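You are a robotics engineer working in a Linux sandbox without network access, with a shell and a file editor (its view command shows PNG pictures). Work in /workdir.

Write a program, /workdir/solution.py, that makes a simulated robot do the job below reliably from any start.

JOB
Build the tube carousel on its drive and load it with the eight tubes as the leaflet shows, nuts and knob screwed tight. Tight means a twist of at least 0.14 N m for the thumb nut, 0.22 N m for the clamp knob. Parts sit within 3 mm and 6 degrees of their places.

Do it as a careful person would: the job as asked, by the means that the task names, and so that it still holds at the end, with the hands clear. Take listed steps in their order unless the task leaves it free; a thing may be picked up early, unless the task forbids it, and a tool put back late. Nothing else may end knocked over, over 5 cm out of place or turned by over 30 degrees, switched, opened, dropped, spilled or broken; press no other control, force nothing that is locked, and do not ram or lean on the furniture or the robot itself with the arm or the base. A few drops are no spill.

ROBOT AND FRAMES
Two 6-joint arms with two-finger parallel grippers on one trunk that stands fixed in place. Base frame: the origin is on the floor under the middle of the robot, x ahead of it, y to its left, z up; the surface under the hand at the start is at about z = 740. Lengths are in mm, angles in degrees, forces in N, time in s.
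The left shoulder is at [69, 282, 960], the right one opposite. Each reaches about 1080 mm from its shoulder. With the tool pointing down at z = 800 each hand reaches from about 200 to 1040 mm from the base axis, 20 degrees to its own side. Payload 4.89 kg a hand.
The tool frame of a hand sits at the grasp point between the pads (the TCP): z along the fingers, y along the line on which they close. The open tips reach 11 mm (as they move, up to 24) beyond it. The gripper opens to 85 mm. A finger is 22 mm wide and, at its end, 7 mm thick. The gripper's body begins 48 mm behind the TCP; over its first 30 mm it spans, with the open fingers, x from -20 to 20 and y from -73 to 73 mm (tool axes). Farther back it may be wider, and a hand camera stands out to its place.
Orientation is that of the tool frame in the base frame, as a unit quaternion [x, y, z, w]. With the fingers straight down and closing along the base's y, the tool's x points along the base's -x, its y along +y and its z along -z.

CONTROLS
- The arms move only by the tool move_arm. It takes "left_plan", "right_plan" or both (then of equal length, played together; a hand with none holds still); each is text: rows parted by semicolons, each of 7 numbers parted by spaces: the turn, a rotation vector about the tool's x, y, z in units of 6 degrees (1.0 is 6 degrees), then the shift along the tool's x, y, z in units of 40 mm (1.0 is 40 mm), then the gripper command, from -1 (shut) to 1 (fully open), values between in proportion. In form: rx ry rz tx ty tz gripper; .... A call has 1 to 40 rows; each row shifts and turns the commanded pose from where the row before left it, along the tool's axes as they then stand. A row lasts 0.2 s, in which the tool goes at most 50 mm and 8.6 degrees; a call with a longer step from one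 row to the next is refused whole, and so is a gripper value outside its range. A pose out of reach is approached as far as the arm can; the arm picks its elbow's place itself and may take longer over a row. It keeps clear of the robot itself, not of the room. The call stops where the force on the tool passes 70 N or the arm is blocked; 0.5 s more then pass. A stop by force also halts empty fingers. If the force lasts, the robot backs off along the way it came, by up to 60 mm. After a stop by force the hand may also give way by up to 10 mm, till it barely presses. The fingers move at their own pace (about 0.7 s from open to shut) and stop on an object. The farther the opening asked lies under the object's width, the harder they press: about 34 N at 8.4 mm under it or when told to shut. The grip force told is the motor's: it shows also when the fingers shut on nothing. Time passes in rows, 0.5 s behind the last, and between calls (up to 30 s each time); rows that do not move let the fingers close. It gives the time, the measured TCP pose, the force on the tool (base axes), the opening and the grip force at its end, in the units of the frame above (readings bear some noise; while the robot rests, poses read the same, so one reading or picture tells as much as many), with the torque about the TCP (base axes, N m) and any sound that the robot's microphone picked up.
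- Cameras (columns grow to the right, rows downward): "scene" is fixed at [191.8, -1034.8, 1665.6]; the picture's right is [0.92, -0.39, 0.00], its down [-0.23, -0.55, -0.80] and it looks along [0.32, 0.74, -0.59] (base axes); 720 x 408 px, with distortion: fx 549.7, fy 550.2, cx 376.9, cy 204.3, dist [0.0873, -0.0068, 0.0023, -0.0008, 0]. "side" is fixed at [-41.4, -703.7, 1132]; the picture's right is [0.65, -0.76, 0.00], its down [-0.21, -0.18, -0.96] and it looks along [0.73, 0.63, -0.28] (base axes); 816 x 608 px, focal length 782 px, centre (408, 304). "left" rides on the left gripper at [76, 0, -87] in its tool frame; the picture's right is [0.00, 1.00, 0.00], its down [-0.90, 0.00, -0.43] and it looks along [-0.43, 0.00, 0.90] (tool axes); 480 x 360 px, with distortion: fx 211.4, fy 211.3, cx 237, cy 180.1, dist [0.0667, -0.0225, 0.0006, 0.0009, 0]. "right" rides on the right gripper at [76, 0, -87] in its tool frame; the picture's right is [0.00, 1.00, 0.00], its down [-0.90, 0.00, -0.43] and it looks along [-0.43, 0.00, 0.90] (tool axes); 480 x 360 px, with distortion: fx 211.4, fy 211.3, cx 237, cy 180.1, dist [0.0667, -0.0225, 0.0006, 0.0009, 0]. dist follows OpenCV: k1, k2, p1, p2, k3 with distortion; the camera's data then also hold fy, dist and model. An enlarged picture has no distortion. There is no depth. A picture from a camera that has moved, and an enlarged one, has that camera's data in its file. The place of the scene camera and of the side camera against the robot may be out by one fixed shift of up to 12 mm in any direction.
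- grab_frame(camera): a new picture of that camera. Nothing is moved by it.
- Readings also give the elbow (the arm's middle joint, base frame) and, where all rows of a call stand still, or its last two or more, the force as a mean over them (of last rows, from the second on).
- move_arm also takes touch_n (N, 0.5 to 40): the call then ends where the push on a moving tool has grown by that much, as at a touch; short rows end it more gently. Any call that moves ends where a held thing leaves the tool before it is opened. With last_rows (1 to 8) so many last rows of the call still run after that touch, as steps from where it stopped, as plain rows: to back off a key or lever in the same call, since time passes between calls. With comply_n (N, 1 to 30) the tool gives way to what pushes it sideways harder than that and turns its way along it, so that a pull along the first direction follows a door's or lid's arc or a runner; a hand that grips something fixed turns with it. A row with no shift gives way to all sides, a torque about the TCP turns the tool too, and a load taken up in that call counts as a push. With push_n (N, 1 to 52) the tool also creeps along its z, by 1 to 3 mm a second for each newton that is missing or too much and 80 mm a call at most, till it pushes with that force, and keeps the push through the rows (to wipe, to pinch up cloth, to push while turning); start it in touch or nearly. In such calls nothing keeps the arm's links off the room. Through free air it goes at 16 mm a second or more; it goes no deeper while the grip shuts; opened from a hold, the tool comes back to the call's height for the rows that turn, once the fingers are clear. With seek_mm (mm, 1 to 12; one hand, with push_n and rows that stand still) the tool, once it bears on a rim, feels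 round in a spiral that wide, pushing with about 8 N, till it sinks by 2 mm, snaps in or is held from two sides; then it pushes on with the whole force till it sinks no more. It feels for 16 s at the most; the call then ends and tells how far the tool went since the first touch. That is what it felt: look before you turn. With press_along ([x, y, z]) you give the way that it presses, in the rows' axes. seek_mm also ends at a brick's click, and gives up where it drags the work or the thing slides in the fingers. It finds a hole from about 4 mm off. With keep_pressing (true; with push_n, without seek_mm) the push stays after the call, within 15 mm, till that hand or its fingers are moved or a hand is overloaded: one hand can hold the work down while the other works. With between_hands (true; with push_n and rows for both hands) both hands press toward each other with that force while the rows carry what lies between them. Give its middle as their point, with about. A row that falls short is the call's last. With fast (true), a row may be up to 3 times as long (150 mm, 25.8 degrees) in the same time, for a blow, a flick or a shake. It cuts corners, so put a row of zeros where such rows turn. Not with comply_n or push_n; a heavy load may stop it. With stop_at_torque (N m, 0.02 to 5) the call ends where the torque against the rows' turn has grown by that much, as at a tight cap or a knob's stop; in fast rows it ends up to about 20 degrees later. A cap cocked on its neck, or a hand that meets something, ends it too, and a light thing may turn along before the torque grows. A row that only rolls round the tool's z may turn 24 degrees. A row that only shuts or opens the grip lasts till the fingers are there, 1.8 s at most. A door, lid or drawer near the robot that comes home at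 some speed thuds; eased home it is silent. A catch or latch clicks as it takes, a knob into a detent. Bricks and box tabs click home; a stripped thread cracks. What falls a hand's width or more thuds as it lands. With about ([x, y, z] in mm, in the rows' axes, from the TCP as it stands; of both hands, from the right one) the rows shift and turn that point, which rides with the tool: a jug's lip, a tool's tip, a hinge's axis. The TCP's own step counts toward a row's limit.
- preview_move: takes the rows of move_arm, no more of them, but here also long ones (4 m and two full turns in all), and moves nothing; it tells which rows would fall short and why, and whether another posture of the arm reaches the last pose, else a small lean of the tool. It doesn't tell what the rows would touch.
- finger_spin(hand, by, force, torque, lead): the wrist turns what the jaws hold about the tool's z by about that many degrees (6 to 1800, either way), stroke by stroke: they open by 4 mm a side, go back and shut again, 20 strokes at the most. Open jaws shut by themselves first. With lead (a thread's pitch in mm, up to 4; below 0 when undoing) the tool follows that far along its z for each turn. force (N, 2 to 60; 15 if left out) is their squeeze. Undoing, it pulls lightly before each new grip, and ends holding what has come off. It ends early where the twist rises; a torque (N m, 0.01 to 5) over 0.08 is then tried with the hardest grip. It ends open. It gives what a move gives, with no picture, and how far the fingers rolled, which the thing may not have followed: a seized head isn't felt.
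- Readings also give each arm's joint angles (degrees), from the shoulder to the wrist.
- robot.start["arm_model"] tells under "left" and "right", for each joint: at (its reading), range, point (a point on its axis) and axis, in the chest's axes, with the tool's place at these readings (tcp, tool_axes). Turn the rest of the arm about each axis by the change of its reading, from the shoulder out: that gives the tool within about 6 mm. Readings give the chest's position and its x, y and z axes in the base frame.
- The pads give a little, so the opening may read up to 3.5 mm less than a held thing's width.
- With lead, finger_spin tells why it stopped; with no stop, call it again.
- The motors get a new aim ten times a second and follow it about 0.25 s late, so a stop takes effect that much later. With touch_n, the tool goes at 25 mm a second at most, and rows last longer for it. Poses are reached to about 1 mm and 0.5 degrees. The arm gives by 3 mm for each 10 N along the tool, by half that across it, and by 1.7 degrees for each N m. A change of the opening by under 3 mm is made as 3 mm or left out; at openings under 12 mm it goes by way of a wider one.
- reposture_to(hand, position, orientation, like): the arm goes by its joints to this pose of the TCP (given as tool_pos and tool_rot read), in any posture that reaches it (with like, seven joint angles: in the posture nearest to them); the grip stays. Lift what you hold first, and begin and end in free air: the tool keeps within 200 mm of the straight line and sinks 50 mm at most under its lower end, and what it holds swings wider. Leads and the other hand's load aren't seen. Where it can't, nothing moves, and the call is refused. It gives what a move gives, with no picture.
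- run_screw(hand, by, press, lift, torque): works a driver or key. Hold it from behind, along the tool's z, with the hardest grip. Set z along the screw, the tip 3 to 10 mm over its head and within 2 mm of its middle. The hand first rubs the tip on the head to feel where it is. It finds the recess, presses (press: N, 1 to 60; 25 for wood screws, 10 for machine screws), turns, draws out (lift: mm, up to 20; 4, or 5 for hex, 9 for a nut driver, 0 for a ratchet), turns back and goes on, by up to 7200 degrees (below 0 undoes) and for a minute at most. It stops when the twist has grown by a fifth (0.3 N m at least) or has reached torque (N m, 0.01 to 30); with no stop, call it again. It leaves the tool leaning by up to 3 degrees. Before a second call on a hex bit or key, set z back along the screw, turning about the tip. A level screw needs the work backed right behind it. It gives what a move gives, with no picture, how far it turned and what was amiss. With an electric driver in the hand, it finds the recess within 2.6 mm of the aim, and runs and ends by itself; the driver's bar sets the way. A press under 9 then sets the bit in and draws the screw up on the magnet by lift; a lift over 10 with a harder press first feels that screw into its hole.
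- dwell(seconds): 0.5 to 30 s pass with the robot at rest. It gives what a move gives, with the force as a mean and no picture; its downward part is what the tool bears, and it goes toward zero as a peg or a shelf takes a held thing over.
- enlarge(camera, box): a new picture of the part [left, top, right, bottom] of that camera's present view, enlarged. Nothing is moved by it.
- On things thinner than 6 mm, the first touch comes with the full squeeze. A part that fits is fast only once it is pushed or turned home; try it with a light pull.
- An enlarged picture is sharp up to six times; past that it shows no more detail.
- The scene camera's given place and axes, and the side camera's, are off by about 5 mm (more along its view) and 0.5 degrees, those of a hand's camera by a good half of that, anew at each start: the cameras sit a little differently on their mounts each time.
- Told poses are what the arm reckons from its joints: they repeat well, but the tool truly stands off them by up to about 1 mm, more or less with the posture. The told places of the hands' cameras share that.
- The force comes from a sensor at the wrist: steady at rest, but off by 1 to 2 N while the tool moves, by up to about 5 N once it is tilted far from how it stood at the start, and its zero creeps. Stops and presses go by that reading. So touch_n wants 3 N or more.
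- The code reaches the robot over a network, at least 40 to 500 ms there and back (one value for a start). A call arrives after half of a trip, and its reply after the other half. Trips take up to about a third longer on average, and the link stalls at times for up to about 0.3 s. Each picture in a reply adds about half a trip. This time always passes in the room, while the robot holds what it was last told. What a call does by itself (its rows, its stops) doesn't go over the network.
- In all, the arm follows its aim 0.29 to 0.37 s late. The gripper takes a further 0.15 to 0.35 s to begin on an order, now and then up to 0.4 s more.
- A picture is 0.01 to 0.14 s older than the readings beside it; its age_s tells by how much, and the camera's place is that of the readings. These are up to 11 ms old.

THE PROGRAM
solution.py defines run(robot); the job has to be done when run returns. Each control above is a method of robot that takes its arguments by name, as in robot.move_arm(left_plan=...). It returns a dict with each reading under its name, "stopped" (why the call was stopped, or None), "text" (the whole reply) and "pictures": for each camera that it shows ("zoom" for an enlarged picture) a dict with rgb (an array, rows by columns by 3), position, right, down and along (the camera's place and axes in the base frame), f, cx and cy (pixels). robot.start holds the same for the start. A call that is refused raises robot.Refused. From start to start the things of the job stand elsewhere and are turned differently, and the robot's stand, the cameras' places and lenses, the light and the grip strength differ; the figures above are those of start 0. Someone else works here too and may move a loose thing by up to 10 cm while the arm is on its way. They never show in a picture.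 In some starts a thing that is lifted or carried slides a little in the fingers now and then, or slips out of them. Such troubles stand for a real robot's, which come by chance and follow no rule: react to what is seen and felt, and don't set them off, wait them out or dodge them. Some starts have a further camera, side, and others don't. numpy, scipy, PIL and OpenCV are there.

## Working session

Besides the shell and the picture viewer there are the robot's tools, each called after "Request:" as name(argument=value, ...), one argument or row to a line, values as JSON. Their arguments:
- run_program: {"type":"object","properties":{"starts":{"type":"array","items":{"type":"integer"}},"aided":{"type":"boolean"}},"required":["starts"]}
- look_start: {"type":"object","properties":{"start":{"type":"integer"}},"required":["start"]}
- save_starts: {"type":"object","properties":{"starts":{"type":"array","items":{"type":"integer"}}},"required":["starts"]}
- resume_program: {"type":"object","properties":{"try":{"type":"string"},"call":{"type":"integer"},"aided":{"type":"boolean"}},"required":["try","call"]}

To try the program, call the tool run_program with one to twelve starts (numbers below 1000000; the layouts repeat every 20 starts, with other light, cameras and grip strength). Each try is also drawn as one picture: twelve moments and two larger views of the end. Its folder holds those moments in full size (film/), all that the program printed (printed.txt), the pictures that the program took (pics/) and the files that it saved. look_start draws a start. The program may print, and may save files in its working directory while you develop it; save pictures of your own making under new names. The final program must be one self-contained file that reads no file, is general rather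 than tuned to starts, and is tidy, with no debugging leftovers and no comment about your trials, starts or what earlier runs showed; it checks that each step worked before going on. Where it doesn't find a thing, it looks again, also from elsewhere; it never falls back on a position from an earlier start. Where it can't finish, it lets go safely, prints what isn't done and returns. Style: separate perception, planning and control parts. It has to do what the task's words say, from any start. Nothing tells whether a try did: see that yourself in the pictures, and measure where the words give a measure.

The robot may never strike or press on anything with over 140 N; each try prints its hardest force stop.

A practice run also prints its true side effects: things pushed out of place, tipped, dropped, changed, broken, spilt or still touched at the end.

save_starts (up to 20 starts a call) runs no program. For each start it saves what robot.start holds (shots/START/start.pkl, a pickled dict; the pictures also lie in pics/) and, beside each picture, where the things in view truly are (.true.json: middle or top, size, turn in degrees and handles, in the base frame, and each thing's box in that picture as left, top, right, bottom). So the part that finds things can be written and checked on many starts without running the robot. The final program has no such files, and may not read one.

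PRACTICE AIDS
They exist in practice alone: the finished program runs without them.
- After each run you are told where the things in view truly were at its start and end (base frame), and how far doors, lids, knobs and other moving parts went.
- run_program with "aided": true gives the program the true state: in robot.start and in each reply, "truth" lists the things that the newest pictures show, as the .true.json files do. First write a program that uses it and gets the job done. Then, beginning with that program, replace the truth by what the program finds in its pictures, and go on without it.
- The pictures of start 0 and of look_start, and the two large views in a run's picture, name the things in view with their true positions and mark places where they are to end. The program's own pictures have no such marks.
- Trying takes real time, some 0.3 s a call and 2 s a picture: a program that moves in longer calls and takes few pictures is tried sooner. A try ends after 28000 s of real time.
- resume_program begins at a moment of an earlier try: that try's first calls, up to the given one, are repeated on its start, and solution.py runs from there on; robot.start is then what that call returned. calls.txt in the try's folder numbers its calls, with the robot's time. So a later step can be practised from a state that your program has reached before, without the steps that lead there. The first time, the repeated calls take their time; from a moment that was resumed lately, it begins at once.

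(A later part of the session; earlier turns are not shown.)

Request:
run_program(
  starts=[60,61,62,63,64,65,66,67,68,69,70,71],
)

```text
start 60: the program ran to its end; ended at 1284 s after 556 calls; force stops 0; side effects: none; picture: runs/026_start60/film.png
truly, at the start (base frame, mm): thrust ring middle [506.0, -94.0, 746.0], turned -76.0 degrees; lower disc middle [642.0, 231.0, 772.0], turned -94.0 degrees; upper disc middle [693.0, -253.0, 751.0], turned -90.0 degrees; spacer middle [764.0, 434.0, 760.0], turned 144.0 degrees; spacer middle [946.0, 157.0, 760.0], turned 164.0 degrees; spacer middle [712.0, 436.0, 760.0], turned -96.0 degrees; spacer middle [931.0, 347.0, 760.0], turned -76.0 degrees; cream-capped saline tube middle [805.0, 300.0, 794.0], turned -90.0 degrees; cream-capped saline tube middle [853.0, 250.0, 794.0], turned -90.0 degrees; blue-capped broth tube middle [805.0, 200.0, 794.0], turned -90.0 degrees; blue-capped broth tube middle [853.0, 150.0, 794.0], turned -90.0 degrees; blue-capped broth tube middle [805.0, 250.0, 794.0], turned -90.0 degrees; blue-capped broth tube middle [853.0, 300.0, 794.0], turned -90.0 degrees; cream-capped saline tube middle [853.0, 200.0, 794.0], turned -90.0 degrees; cream-capped saline tube middle [805.0, 150.0, 794.0], turned -90.0 degrees; thumb nut middle [440.0, -33.0, 747.0], turned 14.0 degrees
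truly, at the end (base frame, mm): thrust ring middle [664.0, -10.0, 782.0], turned -67.0 degrees; lower disc middle [664.0, -10.0, 820.0], turned -92.0 degrees; upper disc middle [664.0, -10.0, 847.0], turned -92.0 degrees; spacer middle [630.0, 27.0, 816.0], turned 83.0 degrees; spacer middle [627.0, -45.0, 816.0], turned -108.0 degrees; spacer middle [699.0, -47.0, 816.0], turned -83.0 degrees; spacer middle [701.0, 24.0, 816.0], turned -62.0 degrees; cream-capped saline tube middle [595.0, -36.0, 842.0], turned -121.0 degrees; cream-capped saline tube middle [634.0, -78.0, 842.0], turned -121.0 degrees; blue-capped broth tube middle [695.0, 56.0, 842.0], turned -62.0 degrees; blue-capped broth tube middle [639.0, 60.0, 842.0], turned -61.0 degrees; blue-capped broth tube middle [734.0, 17.0, 842.0], turned -62.0 degrees; blue-capped broth tube middle [597.0, 21.0, 842.0], turned -167.0 degrees; cream-capped saline tube middle [691.0, -79.0, 842.0], turned -76.0 degrees; cream-capped saline tube middle [732.0, -41.0, 842.0], turned -106.0 degrees; thumb nut middle [701.0, 24.0, 847.0], turned -29.0 degrees
The carousel is built, tightened and loaded.

start 61: the program ran to its end; ended at 1283 s after 570 calls; force stops 0; side effects: none; picture: runs/026_start61/film.png
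truly, at the start (base frame, mm): thrust ring middle [425.0, 24.0, 746.0], turned -40.0 degrees; lower disc middle [660.0, 285.0, 772.0], turned -101.0 degrees; upper disc middle [697.0, -174.0, 751.0], turned -91.0 degrees; spacer middle [514.0, -19.0, 760.0], turned 47.0 degrees; spacer middle [995.0, 330.0, 760.0], turned -46.0 degrees; spacer middle [594.0, 422.0, 760.0], turned 50.0 degrees; spacer middle [702.0, 555.0, 760.0], turned -98.0 degrees; cream-capped saline tube middle [805.0, 350.0, 794.0], turned -90.0 degrees; cream-capped saline tube middle [853.0, 300.0, 794.0], turned -90.0 degrees; blue-capped broth tube middle [805.0, 250.0, 794.0], turned -90.0 degrees; blue-capped broth tube middle [853.0, 200.0, 794.0], turned -90.0 degrees; blue-capped broth tube middle [805.0, 300.0, 794.0], turned -90.0 degrees; blue-capped broth tube middle [853.0, 350.0, 794.0], turned -90.0 degrees; cream-capped saline tube middle [853.0, 250.0, 794.0], turned -90.0 degrees; cream-capped saline tube middle [805.0, 200.0, 794.0], turned -90.0 degrees; thumb nut middle [561.0, -45.0, 747.0], turned 22.0 degrees
truly, at the end (base frame, mm): thrust ring middle [664.0, 39.0, 782.0], turned -31.0 degrees; lower disc middle [664.0, 40.0, 820.0], turned -92.0 degrees; upper disc middle [664.0, 40.0, 847.0], turned -91.0 degrees; spacer middle [628.0, 5.0, 816.0], turned 31.0 degrees; spacer middle [698.0, 3.0, 816.0], turned -108.0 degrees; spacer middle [630.0, 76.0, 816.0], turned 18.0 degrees; spacer middle [701.0, 74.0, 816.0], turned -23.0 degrees; cream-capped saline tube middle [691.0, -28.0, 842.0], turned -121.0 degrees; cream-capped saline tube middle [634.0, -28.0, 842.0], turned -122.0 degrees; blue-capped broth tube middle [694.0, 107.0, 842.0], turned -61.0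 degrees; blue-capped broth tube middle [638.0, 110.0, 842.0], turned -61.0 degrees; blue-capped broth tube middle [733.0, 67.0, 842.0], turned -163.0 degrees; blue-capped broth tube middle [596.0, 70.0, 842.0], turned -152.0 degrees; cream-capped saline tube middle [595.0, 13.0, 842.0], turned -76.0 degrees; cream-capped saline tube middle [732.0, 9.0, 842.0], turned -106.0 degrees; thumb nut middle [700.0, 74.0, 847.0], turned 0.0 degrees
The carousel is built, tightened and loaded.

start 62: the program ran to its end; ended at 1325 s after 575 calls; force stops 0; side effects: none; picture: runs/026_start62/film.png
truly, at the start (base frame, mm): thrust ring middle [487.0, 322.0, 746.0], turned -108.0 degrees; lower disc middle [671.0, 250.0, 772.0], turned -92.0 degrees; upper disc middle [717.0, -159.0, 751.0], turned -87.0 degrees; spacer middle [703.0, 410.0, 760.0], turned 137.0 degrees; spacer middle [635.0, 521.0, 760.0], turned -32.0 degrees; spacer middle [908.0, 440.0, 760.0], turned -71.0 degrees; spacer middle [503.0, 111.0, 760.0], turned 129.0 degrees; cream-capped saline tube middle [805.0, 350.0, 794.0], turned -90.0 degrees; cream-capped saline tube middle [853.0, 300.0, 794.0], turned -90.0 degrees; blue-capped broth tube middle [805.0, 250.0, 794.0], turned -90.0 degrees; blue-capped broth tube middle [853.0, 200.0, 794.0], turned -90.0 degrees; blue-capped broth tube middle [805.0, 300.0, 794.0], turned -90.0 degrees; blue-capped broth tube middle [853.0, 350.0, 794.0], turned -90.0 degrees; cream-capped saline tube middle [853.0, 250.0, 794.0], turned -90.0 degrees; cream-capped saline tube middle [805.0, 200.0, 794.0], turned -90.0 degrees; thumb nut middle [737.0, -294.0, 747.0], turned -80.0 degrees
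truly, at the end (base frame, mm): thrust ring middle [665.0, 40.0, 782.0], turned -118.0 degrees; lower disc middle [664.0, 40.0, 820.0], turned -90.0 degrees; upper disc middle [664.0, 40.0, 847.0], turned -90.0 degrees; spacer middle [700.0, 76.0, 816.0], turned 137.0 degrees; spacer middle [629.0, 75.0, 816.0], turned -90.0 degrees; spacer middle [699.0, 5.0, 816.0], turned -100.0 degrees; spacer middle [629.0, 4.0, 816.0], turned 159.0 degrees; cream-capped saline tube middle [693.0, -28.0, 842.0], turned -120.0 degrees; cream-capped saline tube middle [636.0, -28.0, 842.0], turned -121.0 degrees; blue-capped broth tube middle [693.0, 108.0, 842.0], turned -61.0 degrees; blue-capped broth tube middle [636.0, 108.0, 842.0], turned -60.0 degrees; blue-capped broth tube middle [733.0, 69.0, 842.0], turned -149.0 degrees; blue-capped broth tube middle [596.0, 68.0, 842.0], turned -150.0 degrees; cream-capped saline tube middle [595.0, 11.0, 842.0], turned -75.0 degrees; cream-capped saline tube middle [732.0, 13.0, 842.0], turned -105.0 degrees; thumb nut middle [699.0, 5.0, 847.0], turned -44.0 degrees
Setback: the thumb nut isn't where it was thought to be.
The carousel is built, tightened and loaded.

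start 63: the program ran to its end; ended at 1233 s after 551 calls; force stops 0; side effects: none; picture: runs/026_start63/film.png
truly, at the start (base frame, mm): thrust ring middle [604.0, 420.0, 746.0], turned 156.0 degrees; lower disc middle [583.0, 230.0, 772.0], turned -88.0 degrees; upper disc middle [643.0, -233.0, 751.0], turned -76.0 degrees; spacer middle [446.0, 94.0, 760.0], turned -78.0 degrees; spacer middle [504.0, 429.0, 760.0], turned -160.0 degrees; spacer middle [827.0, 423.0, 760.0], turned 158.0 degrees; spacer middle [665.0, 367.0, 760.0], turned -96.0 degrees; cream-capped saline tube middle [755.0, 300.0, 794.0], turned -90.0 degrees; cream-capped saline tube middle [803.0, 250.0, 794.0], turned -90.0 degrees; blue-capped broth tube middle [755.0, 200.0, 794.0], turned -90.0 degrees; blue-capped broth tube middle [803.0, 150.0, 794.0], turned -90.0 degrees; blue-capped broth tube middle [755.0, 250.0, 794.0], turned -90.0 degrees; blue-capped broth tube middle [803.0, 300.0, 794.0], turned -90.0 degrees; cream-capped saline tube middle [803.0, 200.0, 794.0], turned -90.0 degrees; cream-capped saline tube middle [755.0, 150.0, 794.0], turned -90.0 degrees; thumb nut middle [469.0, -253.0, 747.0], turned 26.0 degrees
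truly, at the end (base frame, mm): thrust ring middle [613.0, -9.0, 782.0], turned 105.0 degrees; lower disc middle [614.0, -10.0, 820.0], turned -92.0 degrees; upper disc middle [614.0, -10.0, 847.0], turned -92.0 degrees; spacer middle [578.0, -44.0, 816.0], turned -35.0 degrees; spacer middle [580.0, 26.0, 816.0], turned 154.0 degrees; spacer middle [648.0, -46.0, 816.0], turned 157.0 degrees; spacer middle [651.0, 24.0, 816.0], turned -99.0 degrees; cream-capped saline tube middle [545.0, -36.0, 842.0], turned -122.0 degrees; cream-capped saline tube middle [584.0, -77.0, 842.0], turned -122.0 degrees; blue-capped broth tube middle [644.0, 58.0, 842.0], turned -61.0 degrees; blue-capped broth tube middle [587.0, 60.0, 842.0], turned -62.0 degrees; blue-capped broth tube middle [683.0, 17.0, 842.0], turned -63.0 degrees; blue-capped broth tube middle [547.0, 21.0, 842.0], turned -167.0 degrees; cream-capped saline tube middle [641.0, -79.0, 842.0], turned -76.0 degrees; cream-capped saline tube middle [682.0, -40.0, 842.0], turned -106.0 degrees; thumb nut middle [580.0, 26.0, 847.0], turned 45.0 degrees
The carousel is built, tightened and loaded.

start 64: the program ran to its end; ended at 1483 s after 576 calls; force stops 0; side effects: none; picture: runs/026_start64/film.png
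truly, at the start (base frame, mm): thrust ring middle [410.0, -128.0, 746.0], turned 20.0 degrees; lower disc middle [583.0, 190.0, 772.0], turned -76.0 degrees; upper disc middle [669.0, -424.0, 751.0], turned 3.0 degrees; spacer middle [388.0, 40.0, 760.0], turned -148.0 degrees; spacer middle [680.0, 414.0, 760.0], turned -69.0 degrees; spacer middle [397.0, 285.0, 760.0], turned 77.0 degrees; spacer middle [866.0, 142.0, 760.0], turned -105.0 degrees; cream-capped saline tube middle [755.0, 300.0, 794.0], turned -90.0 degrees; cream-capped saline tube middle [803.0, 250.0, 794.0], turned -90.0 degrees; blue-capped broth tube middle [755.0, 200.0, 794.0], turned -90.0 degrees; blue-capped broth tube middle [803.0, 150.0, 794.0], turned -90.0 degrees; blue-capped broth tube middle [755.0, 250.0, 794.0], turned -90.0 degrees; blue-capped broth tube middle [803.0, 300.0, 794.0], turned -90.0 degrees; cream-capped saline tube middle [803.0, 200.0, 794.0], turned -90.0 degrees; cream-capped saline tube middle [755.0, 150.0, 794.0], turned -90.0 degrees; thumb nut middle [502.0, -185.0, 747.0], turned -155.0 degrees
truly, at the end (base frame, mm): thrust ring middle [614.0, -10.0, 782.0], turned 13.0 degrees; lower disc middle [614.0, -10.0, 820.0], turned -90.0 degrees; upper disc middle [614.0, -10.0, 847.0], turned 0.0 degrees; spacer middle [579.0, -45.0, 816.0], turned -96.0 degrees; spacer middle [650.0, 25.0, 816.0], turned -41.0 degrees; spacer middle [579.0, 26.0, 816.0], turned 45.0 degrees; spacer middle [649.0, -45.0, 816.0], turned -75.0 degrees; cream-capped saline tube middle [642.0, -79.0, 842.0], turned -119.0 degrees; cream-capped saline tube middle [585.0, -79.0, 842.0], turned -121.0 degrees; blue-capped broth tube middle [643.0, 58.0, 842.0], turned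 -60.0 degrees; blue-capped broth tube middle [587.0, 59.0, 842.0], turned -60.0 degrees; blue-capped broth tube middle [682.0, 18.0, 842.0], turned -61.0 degrees; blue-capped broth tube middle [545.0, 19.0, 842.0], turned -166.0 degrees; cream-capped saline tube middle [545.0, -38.0, 842.0], turned -75.0 degrees; cream-capped saline tube middle [682.0, -39.0, 842.0], turned -106.0 degrees; thumb nut middle [579.0, 26.0, 847.0], turned -146.0 degrees
Setback: the fingers closed to 12.2 mm, not on the thumb nut.
The carousel is built, tightened and loaded.

start 65: the program ran to its end; ended at 1436 s after 587 calls; force stops 0; side effects: none; picture: runs/026_start65/film.png
truly, at the start (base frame, mm): thrust ring middle [591.0, 387.0, 746.0], turned 83.0 degrees; lower disc middle [607.0, 208.0, 772.0], turned -85.0 degrees; upper disc middle [558.0, -225.0, 751.0], turned -89.0 degrees; spacer middle [885.0, 341.0, 760.0], turned -33.0 degrees; spacer middle [718.0, 67.0, 760.0], turned -123.0 degrees; spacer middle [446.0, 176.0, 760.0], turned 103.0 degrees; spacer middle [925.0, 163.0, 760.0], turned -34.0 degrees; cream-capped saline tube middle [755.0, 300.0, 794.0], turned -90.0 degrees; cream-capped saline tube middle [803.0, 250.0, 794.0], turned -90.0 degrees; blue-capped broth tube middle [755.0, 200.0, 794.0], turned -90.0 degrees; blue-capped broth tube middle [803.0, 150.0, 794.0], turned -90.0 degrees; blue-capped broth tube middle [755.0, 250.0, 794.0], turned -90.0 degrees; blue-capped broth tube middle [803.0, 300.0, 794.0], turned -90.0 degrees; cream-capped saline tube middle [803.0, 200.0, 794.0], turned -90.0 degrees; cream-capped saline tube middle [755.0, 150.0, 794.0], turned -90.0 degrees; thumb nut middle [576.0,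 -369.0, 747.0], turned -139.0 degrees
truly, at the end (base frame, mm): thrust ring middle [615.0, -10.0, 782.0], turned 41.0 degrees; lower disc middle [614.0, -10.0, 820.0], turned -90.0 degrees; upper disc middle [614.0, -10.0, 847.0], turned -90.0 degrees; spacer middle [649.0, 25.0, 816.0], turned -18.0 degrees; spacer middle [578.0, -45.0, 816.0], turned 39.0 degrees; spacer middle [578.0, 26.0, 816.0], turned 88.0 degrees; spacer middle [649.0, -45.0, 816.0], turned -110.0 degrees; cream-capped saline tube middle [642.0, -78.0, 842.0], turned -120.0 degrees; cream-capped saline tube middle [586.0, -79.0, 842.0], turned -120.0 degrees; blue-capped broth tube middle [642.0, 58.0, 842.0], turned -60.0 degrees; blue-capped broth tube middle [585.0, 58.0, 842.0], turned -75.0 degrees; blue-capped broth tube middle [682.0, 19.0, 842.0], turned -60.0 degrees; blue-capped broth tube middle [546.0, 19.0, 842.0], turned -165.0 degrees; cream-capped saline tube middle [546.0, -39.0, 842.0], turned -75.0 degrees; cream-capped saline tube middle [683.0, -39.0, 842.0], turned -105.0 degrees; thumb nut middle [649.0, -45.0, 847.0], turned -114.0 degrees
Setback: the fingers closed to 12.5 mm, not on the thumb nut.
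The carousel is built, tightened and loaded.

start 66: the program ran to its end; ended at 1434 s after 579 calls; force stops 0; side effects: none; picture: runs/026_start66/film.png
truly, at the start (base frame, mm): thrust ring middle [399.0, 119.0, 746.0], turned -14.0 degrees; lower disc middle [582.0, 218.0, 772.0], turned 155.0 degrees; upper disc middle [656.0, -239.0, 751.0], turned -93.0 degrees; spacer middle [766.0, 377.0, 760.0], turned 126.0 degrees; spacer middle [434.0, 323.0, 760.0], turned -177.0 degrees; spacer middle [854.0, 392.0, 760.0], turned 105.0 degrees; spacer middle [658.0, 433.0, 760.0], turned 139.0 degrees; cream-capped saline tube middle [755.0, 300.0, 794.0], turned -90.0 degrees; cream-capped saline tube middle [803.0, 250.0, 794.0], turned -90.0 degrees; blue-capped broth tube middle [755.0, 200.0, 794.0], turned -90.0 degrees; blue-capped broth tube middle [803.0, 150.0, 794.0], turned -90.0 degrees; blue-capped broth tube middle [755.0, 250.0, 794.0], turned -90.0 degrees; blue-capped broth tube middle [803.0, 300.0, 794.0], turned -90.0 degrees; cream-capped saline tube middle [803.0, 200.0, 794.0], turned -90.0 degrees; cream-capped saline tube middle [755.0, 150.0, 794.0], turned -90.0 degrees; thumb nut middle [583.0, -387.0, 747.0], turned -170.0 degrees
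truly, at the end (base frame, mm): thrust ring middle [615.0, -10.0, 782.0], turned -19.0 degrees; lower disc middle [614.0, -10.0, 820.0], turned 180.0 degrees; upper disc middle [614.0, -9.0, 847.0], turned -90.0 degrees; spacer middle [649.0, 25.0, 816.0], turned -174.0 degrees; spacer middle [579.0, 26.0, 816.0], turned 153.0 degrees; spacer middle [650.0, -45.0, 816.0], turned 60.0 degrees; spacer middle [579.0, -45.0, 816.0], turned 125.0 degrees; cream-capped saline tube middle [642.0, -78.0, 842.0], turned -119.0 degrees; cream-capped saline tube middle [586.0, -78.0, 842.0], turned -120.0 degrees; blue-capped broth tube middle [643.0, 59.0, 842.0], turned -59.0 degrees; blue-capped broth tube middle [586.0, 58.0, 842.0], turned -74.0 degrees; blue-capped broth tube middle [683.0, 19.0, 842.0], turned -74.0 degrees; blue-capped broth tube middle [546.0, 19.0, 842.0], turned -164.0 degrees; cream-capped saline tube middle [546.0, -38.0, 842.0], turned -75.0 degrees; cream-capped saline tube middle [683.0, -38.0, 842.0], turned -105.0 degrees; thumb nut middle [579.0, -45.0, 847.0], turned -154.0 degrees
The carousel is built, tightened and loaded.

start 67: the program ran to its end; ended at 1458 s after 610 calls; force stops 0; side effects: none; picture: runs/026_start67/film.png
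truly, at the start (base frame, mm): thrust ring middle [527.0, 113.0, 746.0], turned 135.0 degrees; lower disc middle [665.0, 254.0, 772.0], turned -90.0 degrees; upper disc middle [715.0, -150.0, 751.0], turned -81.0 degrees; spacer middle [925.0, 436.0, 760.0], turned -80.0 degrees; spacer middle [793.0, 123.0, 760.0], turned 21.0 degrees; spacer middle [646.0, 386.0, 760.0], turned -119.0 degrees; spacer middle [451.0, 88.0, 760.0], turned -106.0 degrees; cream-capped saline tube middle [805.0, 350.0, 794.0], turned -90.0 degrees; cream-capped saline tube middle [853.0, 300.0, 794.0], turned -90.0 degrees; blue-capped broth tube middle [805.0, 250.0, 794.0], turned -90.0 degrees; blue-capped broth tube middle [853.0, 200.0, 794.0], turned -90.0 degrees; blue-capped broth tube middle [805.0, 300.0, 794.0], turned -90.0 degrees; blue-capped broth tube middle [853.0, 350.0, 794.0], turned -90.0 degrees; cream-capped saline tube middle [853.0, 250.0, 794.0], turned -90.0 degrees; cream-capped saline tube middle [805.0, 200.0, 794.0], turned -90.0 degrees; thumb nut middle [757.0, 73.0, 747.0], turned 54.0 degrees
truly, at the end (base frame, mm): thrust ring middle [665.0, 40.0, 782.0], turned 135.0 degrees; lower disc middle [664.0, 40.0, 820.0], turned -91.0 degrees; upper disc middle [664.0, 40.0, 847.0], turned -90.0 degrees; spacer middle [699.0, 5.0, 816.0], turned -126.0 degrees; spacer middle [629.0, 5.0, 816.0], turned 80.0 degrees; spacer middle [699.0, 75.0, 816.0], turned -120.0 degrees; spacer middle [629.0, 76.0, 816.0], turned -91.0 degrees; cream-capped saline tube middle [691.0, -28.0, 842.0], turned -120.0 degrees; cream-capped saline tube middle [635.0, -28.0, 842.0], turned -121.0 degrees; blue-capped broth tube middle [692.0, 108.0, 842.0], turned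 -62.0 degrees; blue-capped broth tube middle [636.0, 108.0, 842.0], turned -60.0 degrees; blue-capped broth tube middle [732.0, 69.0, 842.0], turned -151.0 degrees; blue-capped broth tube middle [595.0, 69.0, 842.0], turned -150.0 degrees; cream-capped saline tube middle [595.0, 13.0, 842.0], turned -75.0 degrees; cream-capped saline tube middle [732.0, 12.0, 842.0], turned -106.0 degrees; thumb nut middle [628.0, 5.0, 847.0], turned 179.0 degrees
Setback: the thumb nut isn't where it was thought to be.
Setback: the thumb nut slipped out of the fingers.
The carousel is built, tightened and loaded.

start 68: the program ran to its end; ended at 1460 s after 565 calls; force stops 0; side effects: none; picture: runs/026_start68/film.png
truly, at the start (base frame, mm): thrust ring middle [457.0, -117.0, 746.0], turned 56.0 degrees; lower disc middle [636.0, 206.0, 772.0], turned -90.0 degrees; upper disc middle [699.0, -194.0, 751.0], turned -83.0 degrees; spacer middle [649.0, 389.0, 760.0], turned 31.0 degrees; spacer middle [555.0, 368.0, 760.0], turned 26.0 degrees; spacer middle [447.0, 301.0, 760.0], turned 29.0 degrees; spacer middle [974.0, 71.0, 760.0], turned -56.0 degrees; cream-capped saline tube middle [805.0, 300.0, 794.0], turned -90.0 degrees; cream-capped saline tube middle [853.0, 250.0, 794.0], turned -90.0 degrees; blue-capped broth tube middle [805.0, 200.0, 794.0], turned -90.0 degrees; blue-capped broth tube middle [853.0, 150.0, 794.0], turned -90.0 degrees; blue-capped broth tube middle [805.0, 250.0, 794.0], turned -90.0 degrees; blue-capped broth tube middle [853.0, 300.0, 794.0], turned -90.0 degrees; cream-capped saline tube middle [853.0, 200.0, 794.0], turned -90.0 degrees; cream-capped saline tube middle [805.0, 150.0, 794.0], turned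 -90.0 degrees; thumb nut middle [486.0, 1.0, 747.0], turned -141.0 degrees
truly, at the end (base frame, mm): thrust ring middle [665.0, -9.0, 782.0], turned 77.0 degrees; lower disc middle [664.0, -10.0, 820.0], turned -90.0 degrees; upper disc middle [664.0, -10.0, 847.0], turned -90.0 degrees; spacer middle [699.0, -46.0, 816.0], turned -12.0 degrees; spacer middle [699.0, 25.0, 816.0], turned 26.0 degrees; spacer middle [628.0, 25.0, 816.0], turned 13.0 degrees; spacer middle [628.0, -46.0, 816.0], turned 19.0 degrees; cream-capped saline tube middle [693.0, -78.0, 842.0], turned -119.0 degrees; cream-capped saline tube middle [636.0, -79.0, 842.0], turned -120.0 degrees; blue-capped broth tube middle [693.0, 58.0, 842.0], turned -60.0 degrees; blue-capped broth tube middle [635.0, 58.0, 842.0], turned -58.0 degrees; blue-capped broth tube middle [733.0, 19.0, 842.0], turned -60.0 degrees; blue-capped broth tube middle [595.0, 18.0, 842.0], turned -165.0 degrees; cream-capped saline tube middle [596.0, -39.0, 842.0], turned -75.0 degrees; cream-capped saline tube middle [733.0, -39.0, 842.0], turned -104.0 degrees; thumb nut middle [699.0, 26.0, 847.0], turned -166.0 degrees
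The carousel is built, tightened and loaded.

start 69: the program ran to its end; ended at 1371 s after 575 calls; force stops 0; side effects: none; picture: runs/026_start69/film.png
truly, at the start (base frame, mm): thrust ring middle [369.0, -37.0, 746.0], turned -8.0 degrees; lower disc middle [612.0, 240.0, 772.0], turned -96.0 degrees; upper disc middle [624.0, -205.0, 751.0], turned -93.0 degrees; spacer middle [394.0, 175.0, 760.0], turned 164.0 degrees; spacer middle [421.0, 16.0, 760.0], turned 30.0 degrees; spacer middle [636.0, 478.0, 760.0], turned 90.0 degrees; spacer middle [393.0, 87.0, 760.0], turned 55.0 degrees; cream-capped saline tube middle [755.0, 300.0, 794.0], turned -90.0 degrees; cream-capped saline tube middle [803.0, 250.0, 794.0], turned -90.0 degrees; blue-capped broth tube middle [755.0, 200.0, 794.0], turned -90.0 degrees; blue-capped broth tube middle [803.0, 150.0, 794.0], turned -90.0 degrees; blue-capped broth tube middle [755.0, 250.0, 794.0], turned -90.0 degrees; blue-capped broth tube middle [803.0, 300.0, 794.0], turned -90.0 degrees; cream-capped saline tube middle [803.0, 200.0, 794.0], turned -90.0 degrees; cream-capped saline tube middle [755.0, 150.0, 794.0], turned -90.0 degrees; thumb nut middle [608.0, -436.0, 747.0], turned 163.0 degrees
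truly, at the end (base frame, mm): thrust ring middle [614.0, -10.0, 782.0], turned -13.0 degrees; lower disc middle [614.0, -10.0, 820.0], turned -90.0 degrees; upper disc middle [614.0, -11.0, 847.0], turned -90.0 degrees; spacer middle [578.0, 25.0, 816.0], turned 149.0 degrees; spacer middle [650.0, -46.0, 816.0], turned 32.0 degrees; spacer middle [650.0, 25.0, 816.0], turned 164.0 degrees; spacer middle [578.0, -46.0, 816.0], turned 100.0 degrees; cream-capped saline tube middle [643.0, -79.0, 842.0], turned -104.0 degrees; cream-capped saline tube middle [586.0, -79.0, 842.0], turned -120.0 degrees; blue-capped broth tube middle [642.0, 57.0, 842.0], turned -60.0 degrees; blue-capped broth tube middle [586.0, 57.0, 842.0], turned -60.0 degrees; blue-capped broth tube middle [683.0, 18.0, 842.0], turned -75.0 degrees; blue-capped broth tube middle [546.0, 19.0, 842.0], turned -164.0 degrees; cream-capped saline tube middle [546.0, -39.0, 842.0], turned -75.0 degrees; cream-capped saline tube middle [683.0, -39.0, 842.0], turned -105.0 degrees; thumb nut middle [579.0, 25.0, 847.0], turned -155.0 degrees
The carousel is built, tightened and loaded.

start 70: the program ran to its end; ended at 1407 s after 561 calls; force stops 0; side effects: none; picture: runs/026_start70/film.png
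truly, at the start (base frame, mm): thrust ring middle [408.0, 153.0, 746.0], turned -165.0 degrees; lower disc middle [623.0, 187.0, 772.0], turned -86.0 degrees; upper disc middle [594.0, -271.0, 751.0], turned -1.0 degrees; spacer middle [860.0, 436.0, 760.0], turned 108.0 degrees; spacer middle [528.0, 351.0, 760.0], turned -34.0 degrees; spacer middle [489.0, 204.0, 760.0], turned -7.0 degrees; spacer middle [584.0, 391.0, 760.0], turned 76.0 degrees; cream-capped saline tube middle [755.0, 300.0, 794.0], turned -90.0 degrees; cream-capped saline tube middle [803.0, 250.0, 794.0], turned -90.0 degrees; blue-capped broth tube middle [755.0, 200.0, 794.0], turned -90.0 degrees; blue-capped broth tube middle [803.0, 150.0, 794.0], turned -90.0 degrees; blue-capped broth tube middle [755.0, 250.0, 794.0], turned -90.0 degrees; blue-capped broth tube middle [803.0, 300.0, 794.0], turned -90.0 degrees; cream-capped saline tube middle [803.0, 200.0, 794.0], turned -90.0 degrees; cream-capped saline tube middle [755.0, 150.0, 794.0], turned -90.0 degrees; thumb nut middle [672.0, -124.0, 747.0], turned 94.0 degrees
truly, at the end (base frame, mm): thrust ring middle [615.0, -10.0, 782.0], turned -180.0 degrees; lower disc middle [614.0, -10.0, 820.0], turned -90.0 degrees; upper disc middle [614.0, -10.0, 847.0], turned 0.0 degrees; spacer middle [578.0, -45.0, 816.0], turned 79.0 degrees; spacer middle [578.0, 26.0, 816.0], turned -79.0 degrees; spacer middle [649.0, -45.0, 816.0], turned -22.0 degrees; spacer middle [650.0, 26.0, 816.0], turned 77.0 degrees; cream-capped saline tube middle [642.0, -78.0, 842.0], turned -121.0 degrees; cream-capped saline tube middle [586.0, -78.0, 842.0], turned -121.0 degrees; blue-capped broth tube middle [642.0, 58.0, 842.0], turned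 -60.0 degrees; blue-capped broth tube middle [586.0, 59.0, 842.0], turned -61.0 degrees; blue-capped broth tube middle [683.0, 19.0, 842.0], turned -61.0 degrees; blue-capped broth tube middle [546.0, 19.0, 842.0], turned -166.0 degrees; cream-capped saline tube middle [546.0, -38.0, 842.0], turned -75.0 degrees; cream-capped saline tube middle [683.0, -39.0, 842.0], turned -106.0 degrees; thumb nut middle [649.0, -46.0, 847.0], turned -5.0 degrees
The carousel is built, tightened and loaded.

start 71: the program ran to its end; ended at 1513 s after 592 calls; force stops 0; side effects: none; picture: runs/026_start71/film.png
truly, at the start (base frame, mm): thrust ring middle [753.0, -95.0, 746.0], turned 71.0 degrees; lower disc middle [666.0, 186.0, 772.0], turned -82.0 degrees; upper disc middle [663.0, -257.0, 751.0], turned 168.0 degrees; spacer middle [578.0, 327.0, 760.0], turned -159.0 degrees; spacer middle [756.0, 322.0, 760.0], turned 79.0 degrees; spacer middle [518.0, 142.0, 760.0], turned -14.0 degrees; spacer middle [943.0, 246.0, 760.0], turned 134.0 degrees; cream-capped saline tube middle [805.0, 300.0, 794.0], turned -90.0 degrees; cream-capped saline tube middle [853.0, 250.0, 794.0], turned -90.0 degrees; blue-capped broth tube middle [805.0, 200.0, 794.0], turned -90.0 degrees; blue-capped broth tube middle [853.0, 150.0, 794.0], turned -90.0 degrees; blue-capped broth tube middle [805.0, 250.0, 794.0], turned -90.0 degrees; blue-capped broth tube middle [853.0, 300.0, 794.0], turned -90.0 degrees; cream-capped saline tube middle [853.0, 200.0, 794.0], turned -90.0 degrees; cream-capped saline tube middle [805.0, 150.0, 794.0], turned -90.0 degrees; thumb nut middle [528.0, -53.0, 747.0], turned 59.0 degrees
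truly, at the end (base frame, mm): thrust ring middle [664.0, -10.0, 782.0], turned 168.0 degrees; lower disc middle [664.0, -10.0, 820.0], turned -90.0 degrees; upper disc middle [664.0, -10.0, 847.0], turned 180.0 degrees; spacer middle [628.0, 26.0, 816.0], turned -175.0 degrees; spacer middle [699.0, -45.0, 816.0], turned 34.0 degrees; spacer middle [700.0, 25.0, 816.0], turned 16.0 degrees; spacer middle [629.0, -45.0, 816.0], turned 133.0 degrees; cream-capped saline tube middle [693.0, -78.0, 842.0], turned -122.0 degrees; cream-capped saline tube middle [636.0, -78.0, 842.0], turned -131.0 degrees; blue-capped broth tube middle [692.0, 59.0, 842.0], turned -61.0 degrees; blue-capped broth tube middle [635.0, 59.0, 842.0], turned -61.0 degrees; blue-capped broth tube middle [733.0, 19.0, 842.0], turned -59.0 degrees; blue-capped broth tube middle [596.0, 19.0, 842.0], turned -165.0 degrees; cream-capped saline tube middle [596.0, -38.0, 842.0], turned -88.0 degrees; cream-capped saline tube middle [732.0, -38.0, 842.0], turned -105.0 degrees; thumb nut middle [699.0, 25.0, 847.0], turned 66.0 degrees
Setback: the thumb nut isn't where it was thought to be.
The carousel is built, tightened and loaded.
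```

```bash
cd /workdir && ls runs/026_start64 && head -c 1500 runs/026_start64/calls.txt && echo && for s in 60 61 62 63 64 65 66 67 68 69 70 71; do echo "== $s: $(grep -c finger_spin runs/026_start$s/calls.txt) spins"; done; grep -n finger_spin runs/026_start64/calls.txt | cut -c1-400; cat runs/026_start64/printed.txt
```

```text
calls.txt
film
film.png
pics
printed.txt
solution.py
1 2.9 s move_arm
2 3.3 s enlarge
3 5.1 s move_arm
4 5.5 s enlarge
5 9.0 s move_arm
6 9.3 s enlarge
7 17.0 s move_arm
8 17.4 s enlarge
9 18.1 s enlarge
10 18.7 s enlarge
11 19.3 s enlarge
12 23.8 s move_arm
13 24.1 s enlarge
14 24.8 s enlarge
15 25.4 s enlarge
16 26.0 s enlarge
17 30.5 s move_arm
18 31.0 s enlarge
19 31.6 s enlarge
20 32.2 s enlarge
21 32.9 s enlarge
22 37.4 s move_arm
23 37.8 s enlarge
24 38.4 s enlarge
25 39.0 s enlarge
26 39.6 s enlarge
27 44.1 s move_arm
28 44.5 s enlarge
29 53.6 s move_arm
30 54.1 s enlarge
31 56.4 s move_arm
32 56.8 s enlarge
33 58.0 s enlarge
34 58.7 s enlarge
35 61.2 s move_arm
36 61.6 s enlarge
37 62.2 s enlarge
38 63.5 s enlarge
39 71.0 s enlarge
40 72.8 s enlarge
41 77.8 s move_arm
42 78.1 s enlarge
43 78.9 s enlarge
44 80.3 s enlarge
45 82.3 s enlarge
46 84.0 s enlarge
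47 85.9 s enlarge
48 87.5 s enlarge
49 91.1 s enlarge
50 91.8 s enlarge
51 93.8 s move_arm
52 97.4 s move_arm
53 97.8 s enlarge
54 98.3 s enlarge
55 99.0 s enlarge
56 99.5 s enlarge
57 104.0 s move_arm
58 104.4 s enlarge
59 105.1 s enlarge
60 105.7 s enlarge
61 106.3 s enlarge
62 110.8 s move_arm
63 111.2 s enlarge
64 111.8 s enlarge
65 112.4 s enlarge
66 113.0 s enlarge
67 117.5 s move_arm
68 118.0 s enlarge
69 118.6 s enlarge
70 119.3 s enlarge
71 119.9 s enlarge
72 124.5 s move_arm
73 124.8 s enlarge
74 126.3 s enlarge
75 127.5 s enlarge
76 132.2 s move_arm
77 132.6 s enlarge
78 133.3 s enlarge
79 138.2 s move_arm
80 138.6 s enlarge
81 142.2 s move_arm
82 144.3 s 
== 60: 5 spins
== 61: 5 spins
== 62: 5 spins
== 63: 5 spins
== 64: 5 spins
== 65: 5 spins
== 66: 5 spins
== 67: 5 spins
== 68: 5 spins
== 69: 5 spins
== 70: 5 spins
== 71: 5 spins
228:228 549.2 s finger_spin
290:290 722.3 s finger_spin
341:341 873.8 s finger_spin
392:392 1028.1 s finger_spin
451:451 1202.8 s finger_spin
Setback: the fingers closed to 12.2 mm, not on the thumb nut.
The carousel is built, tightened and loaded.
```

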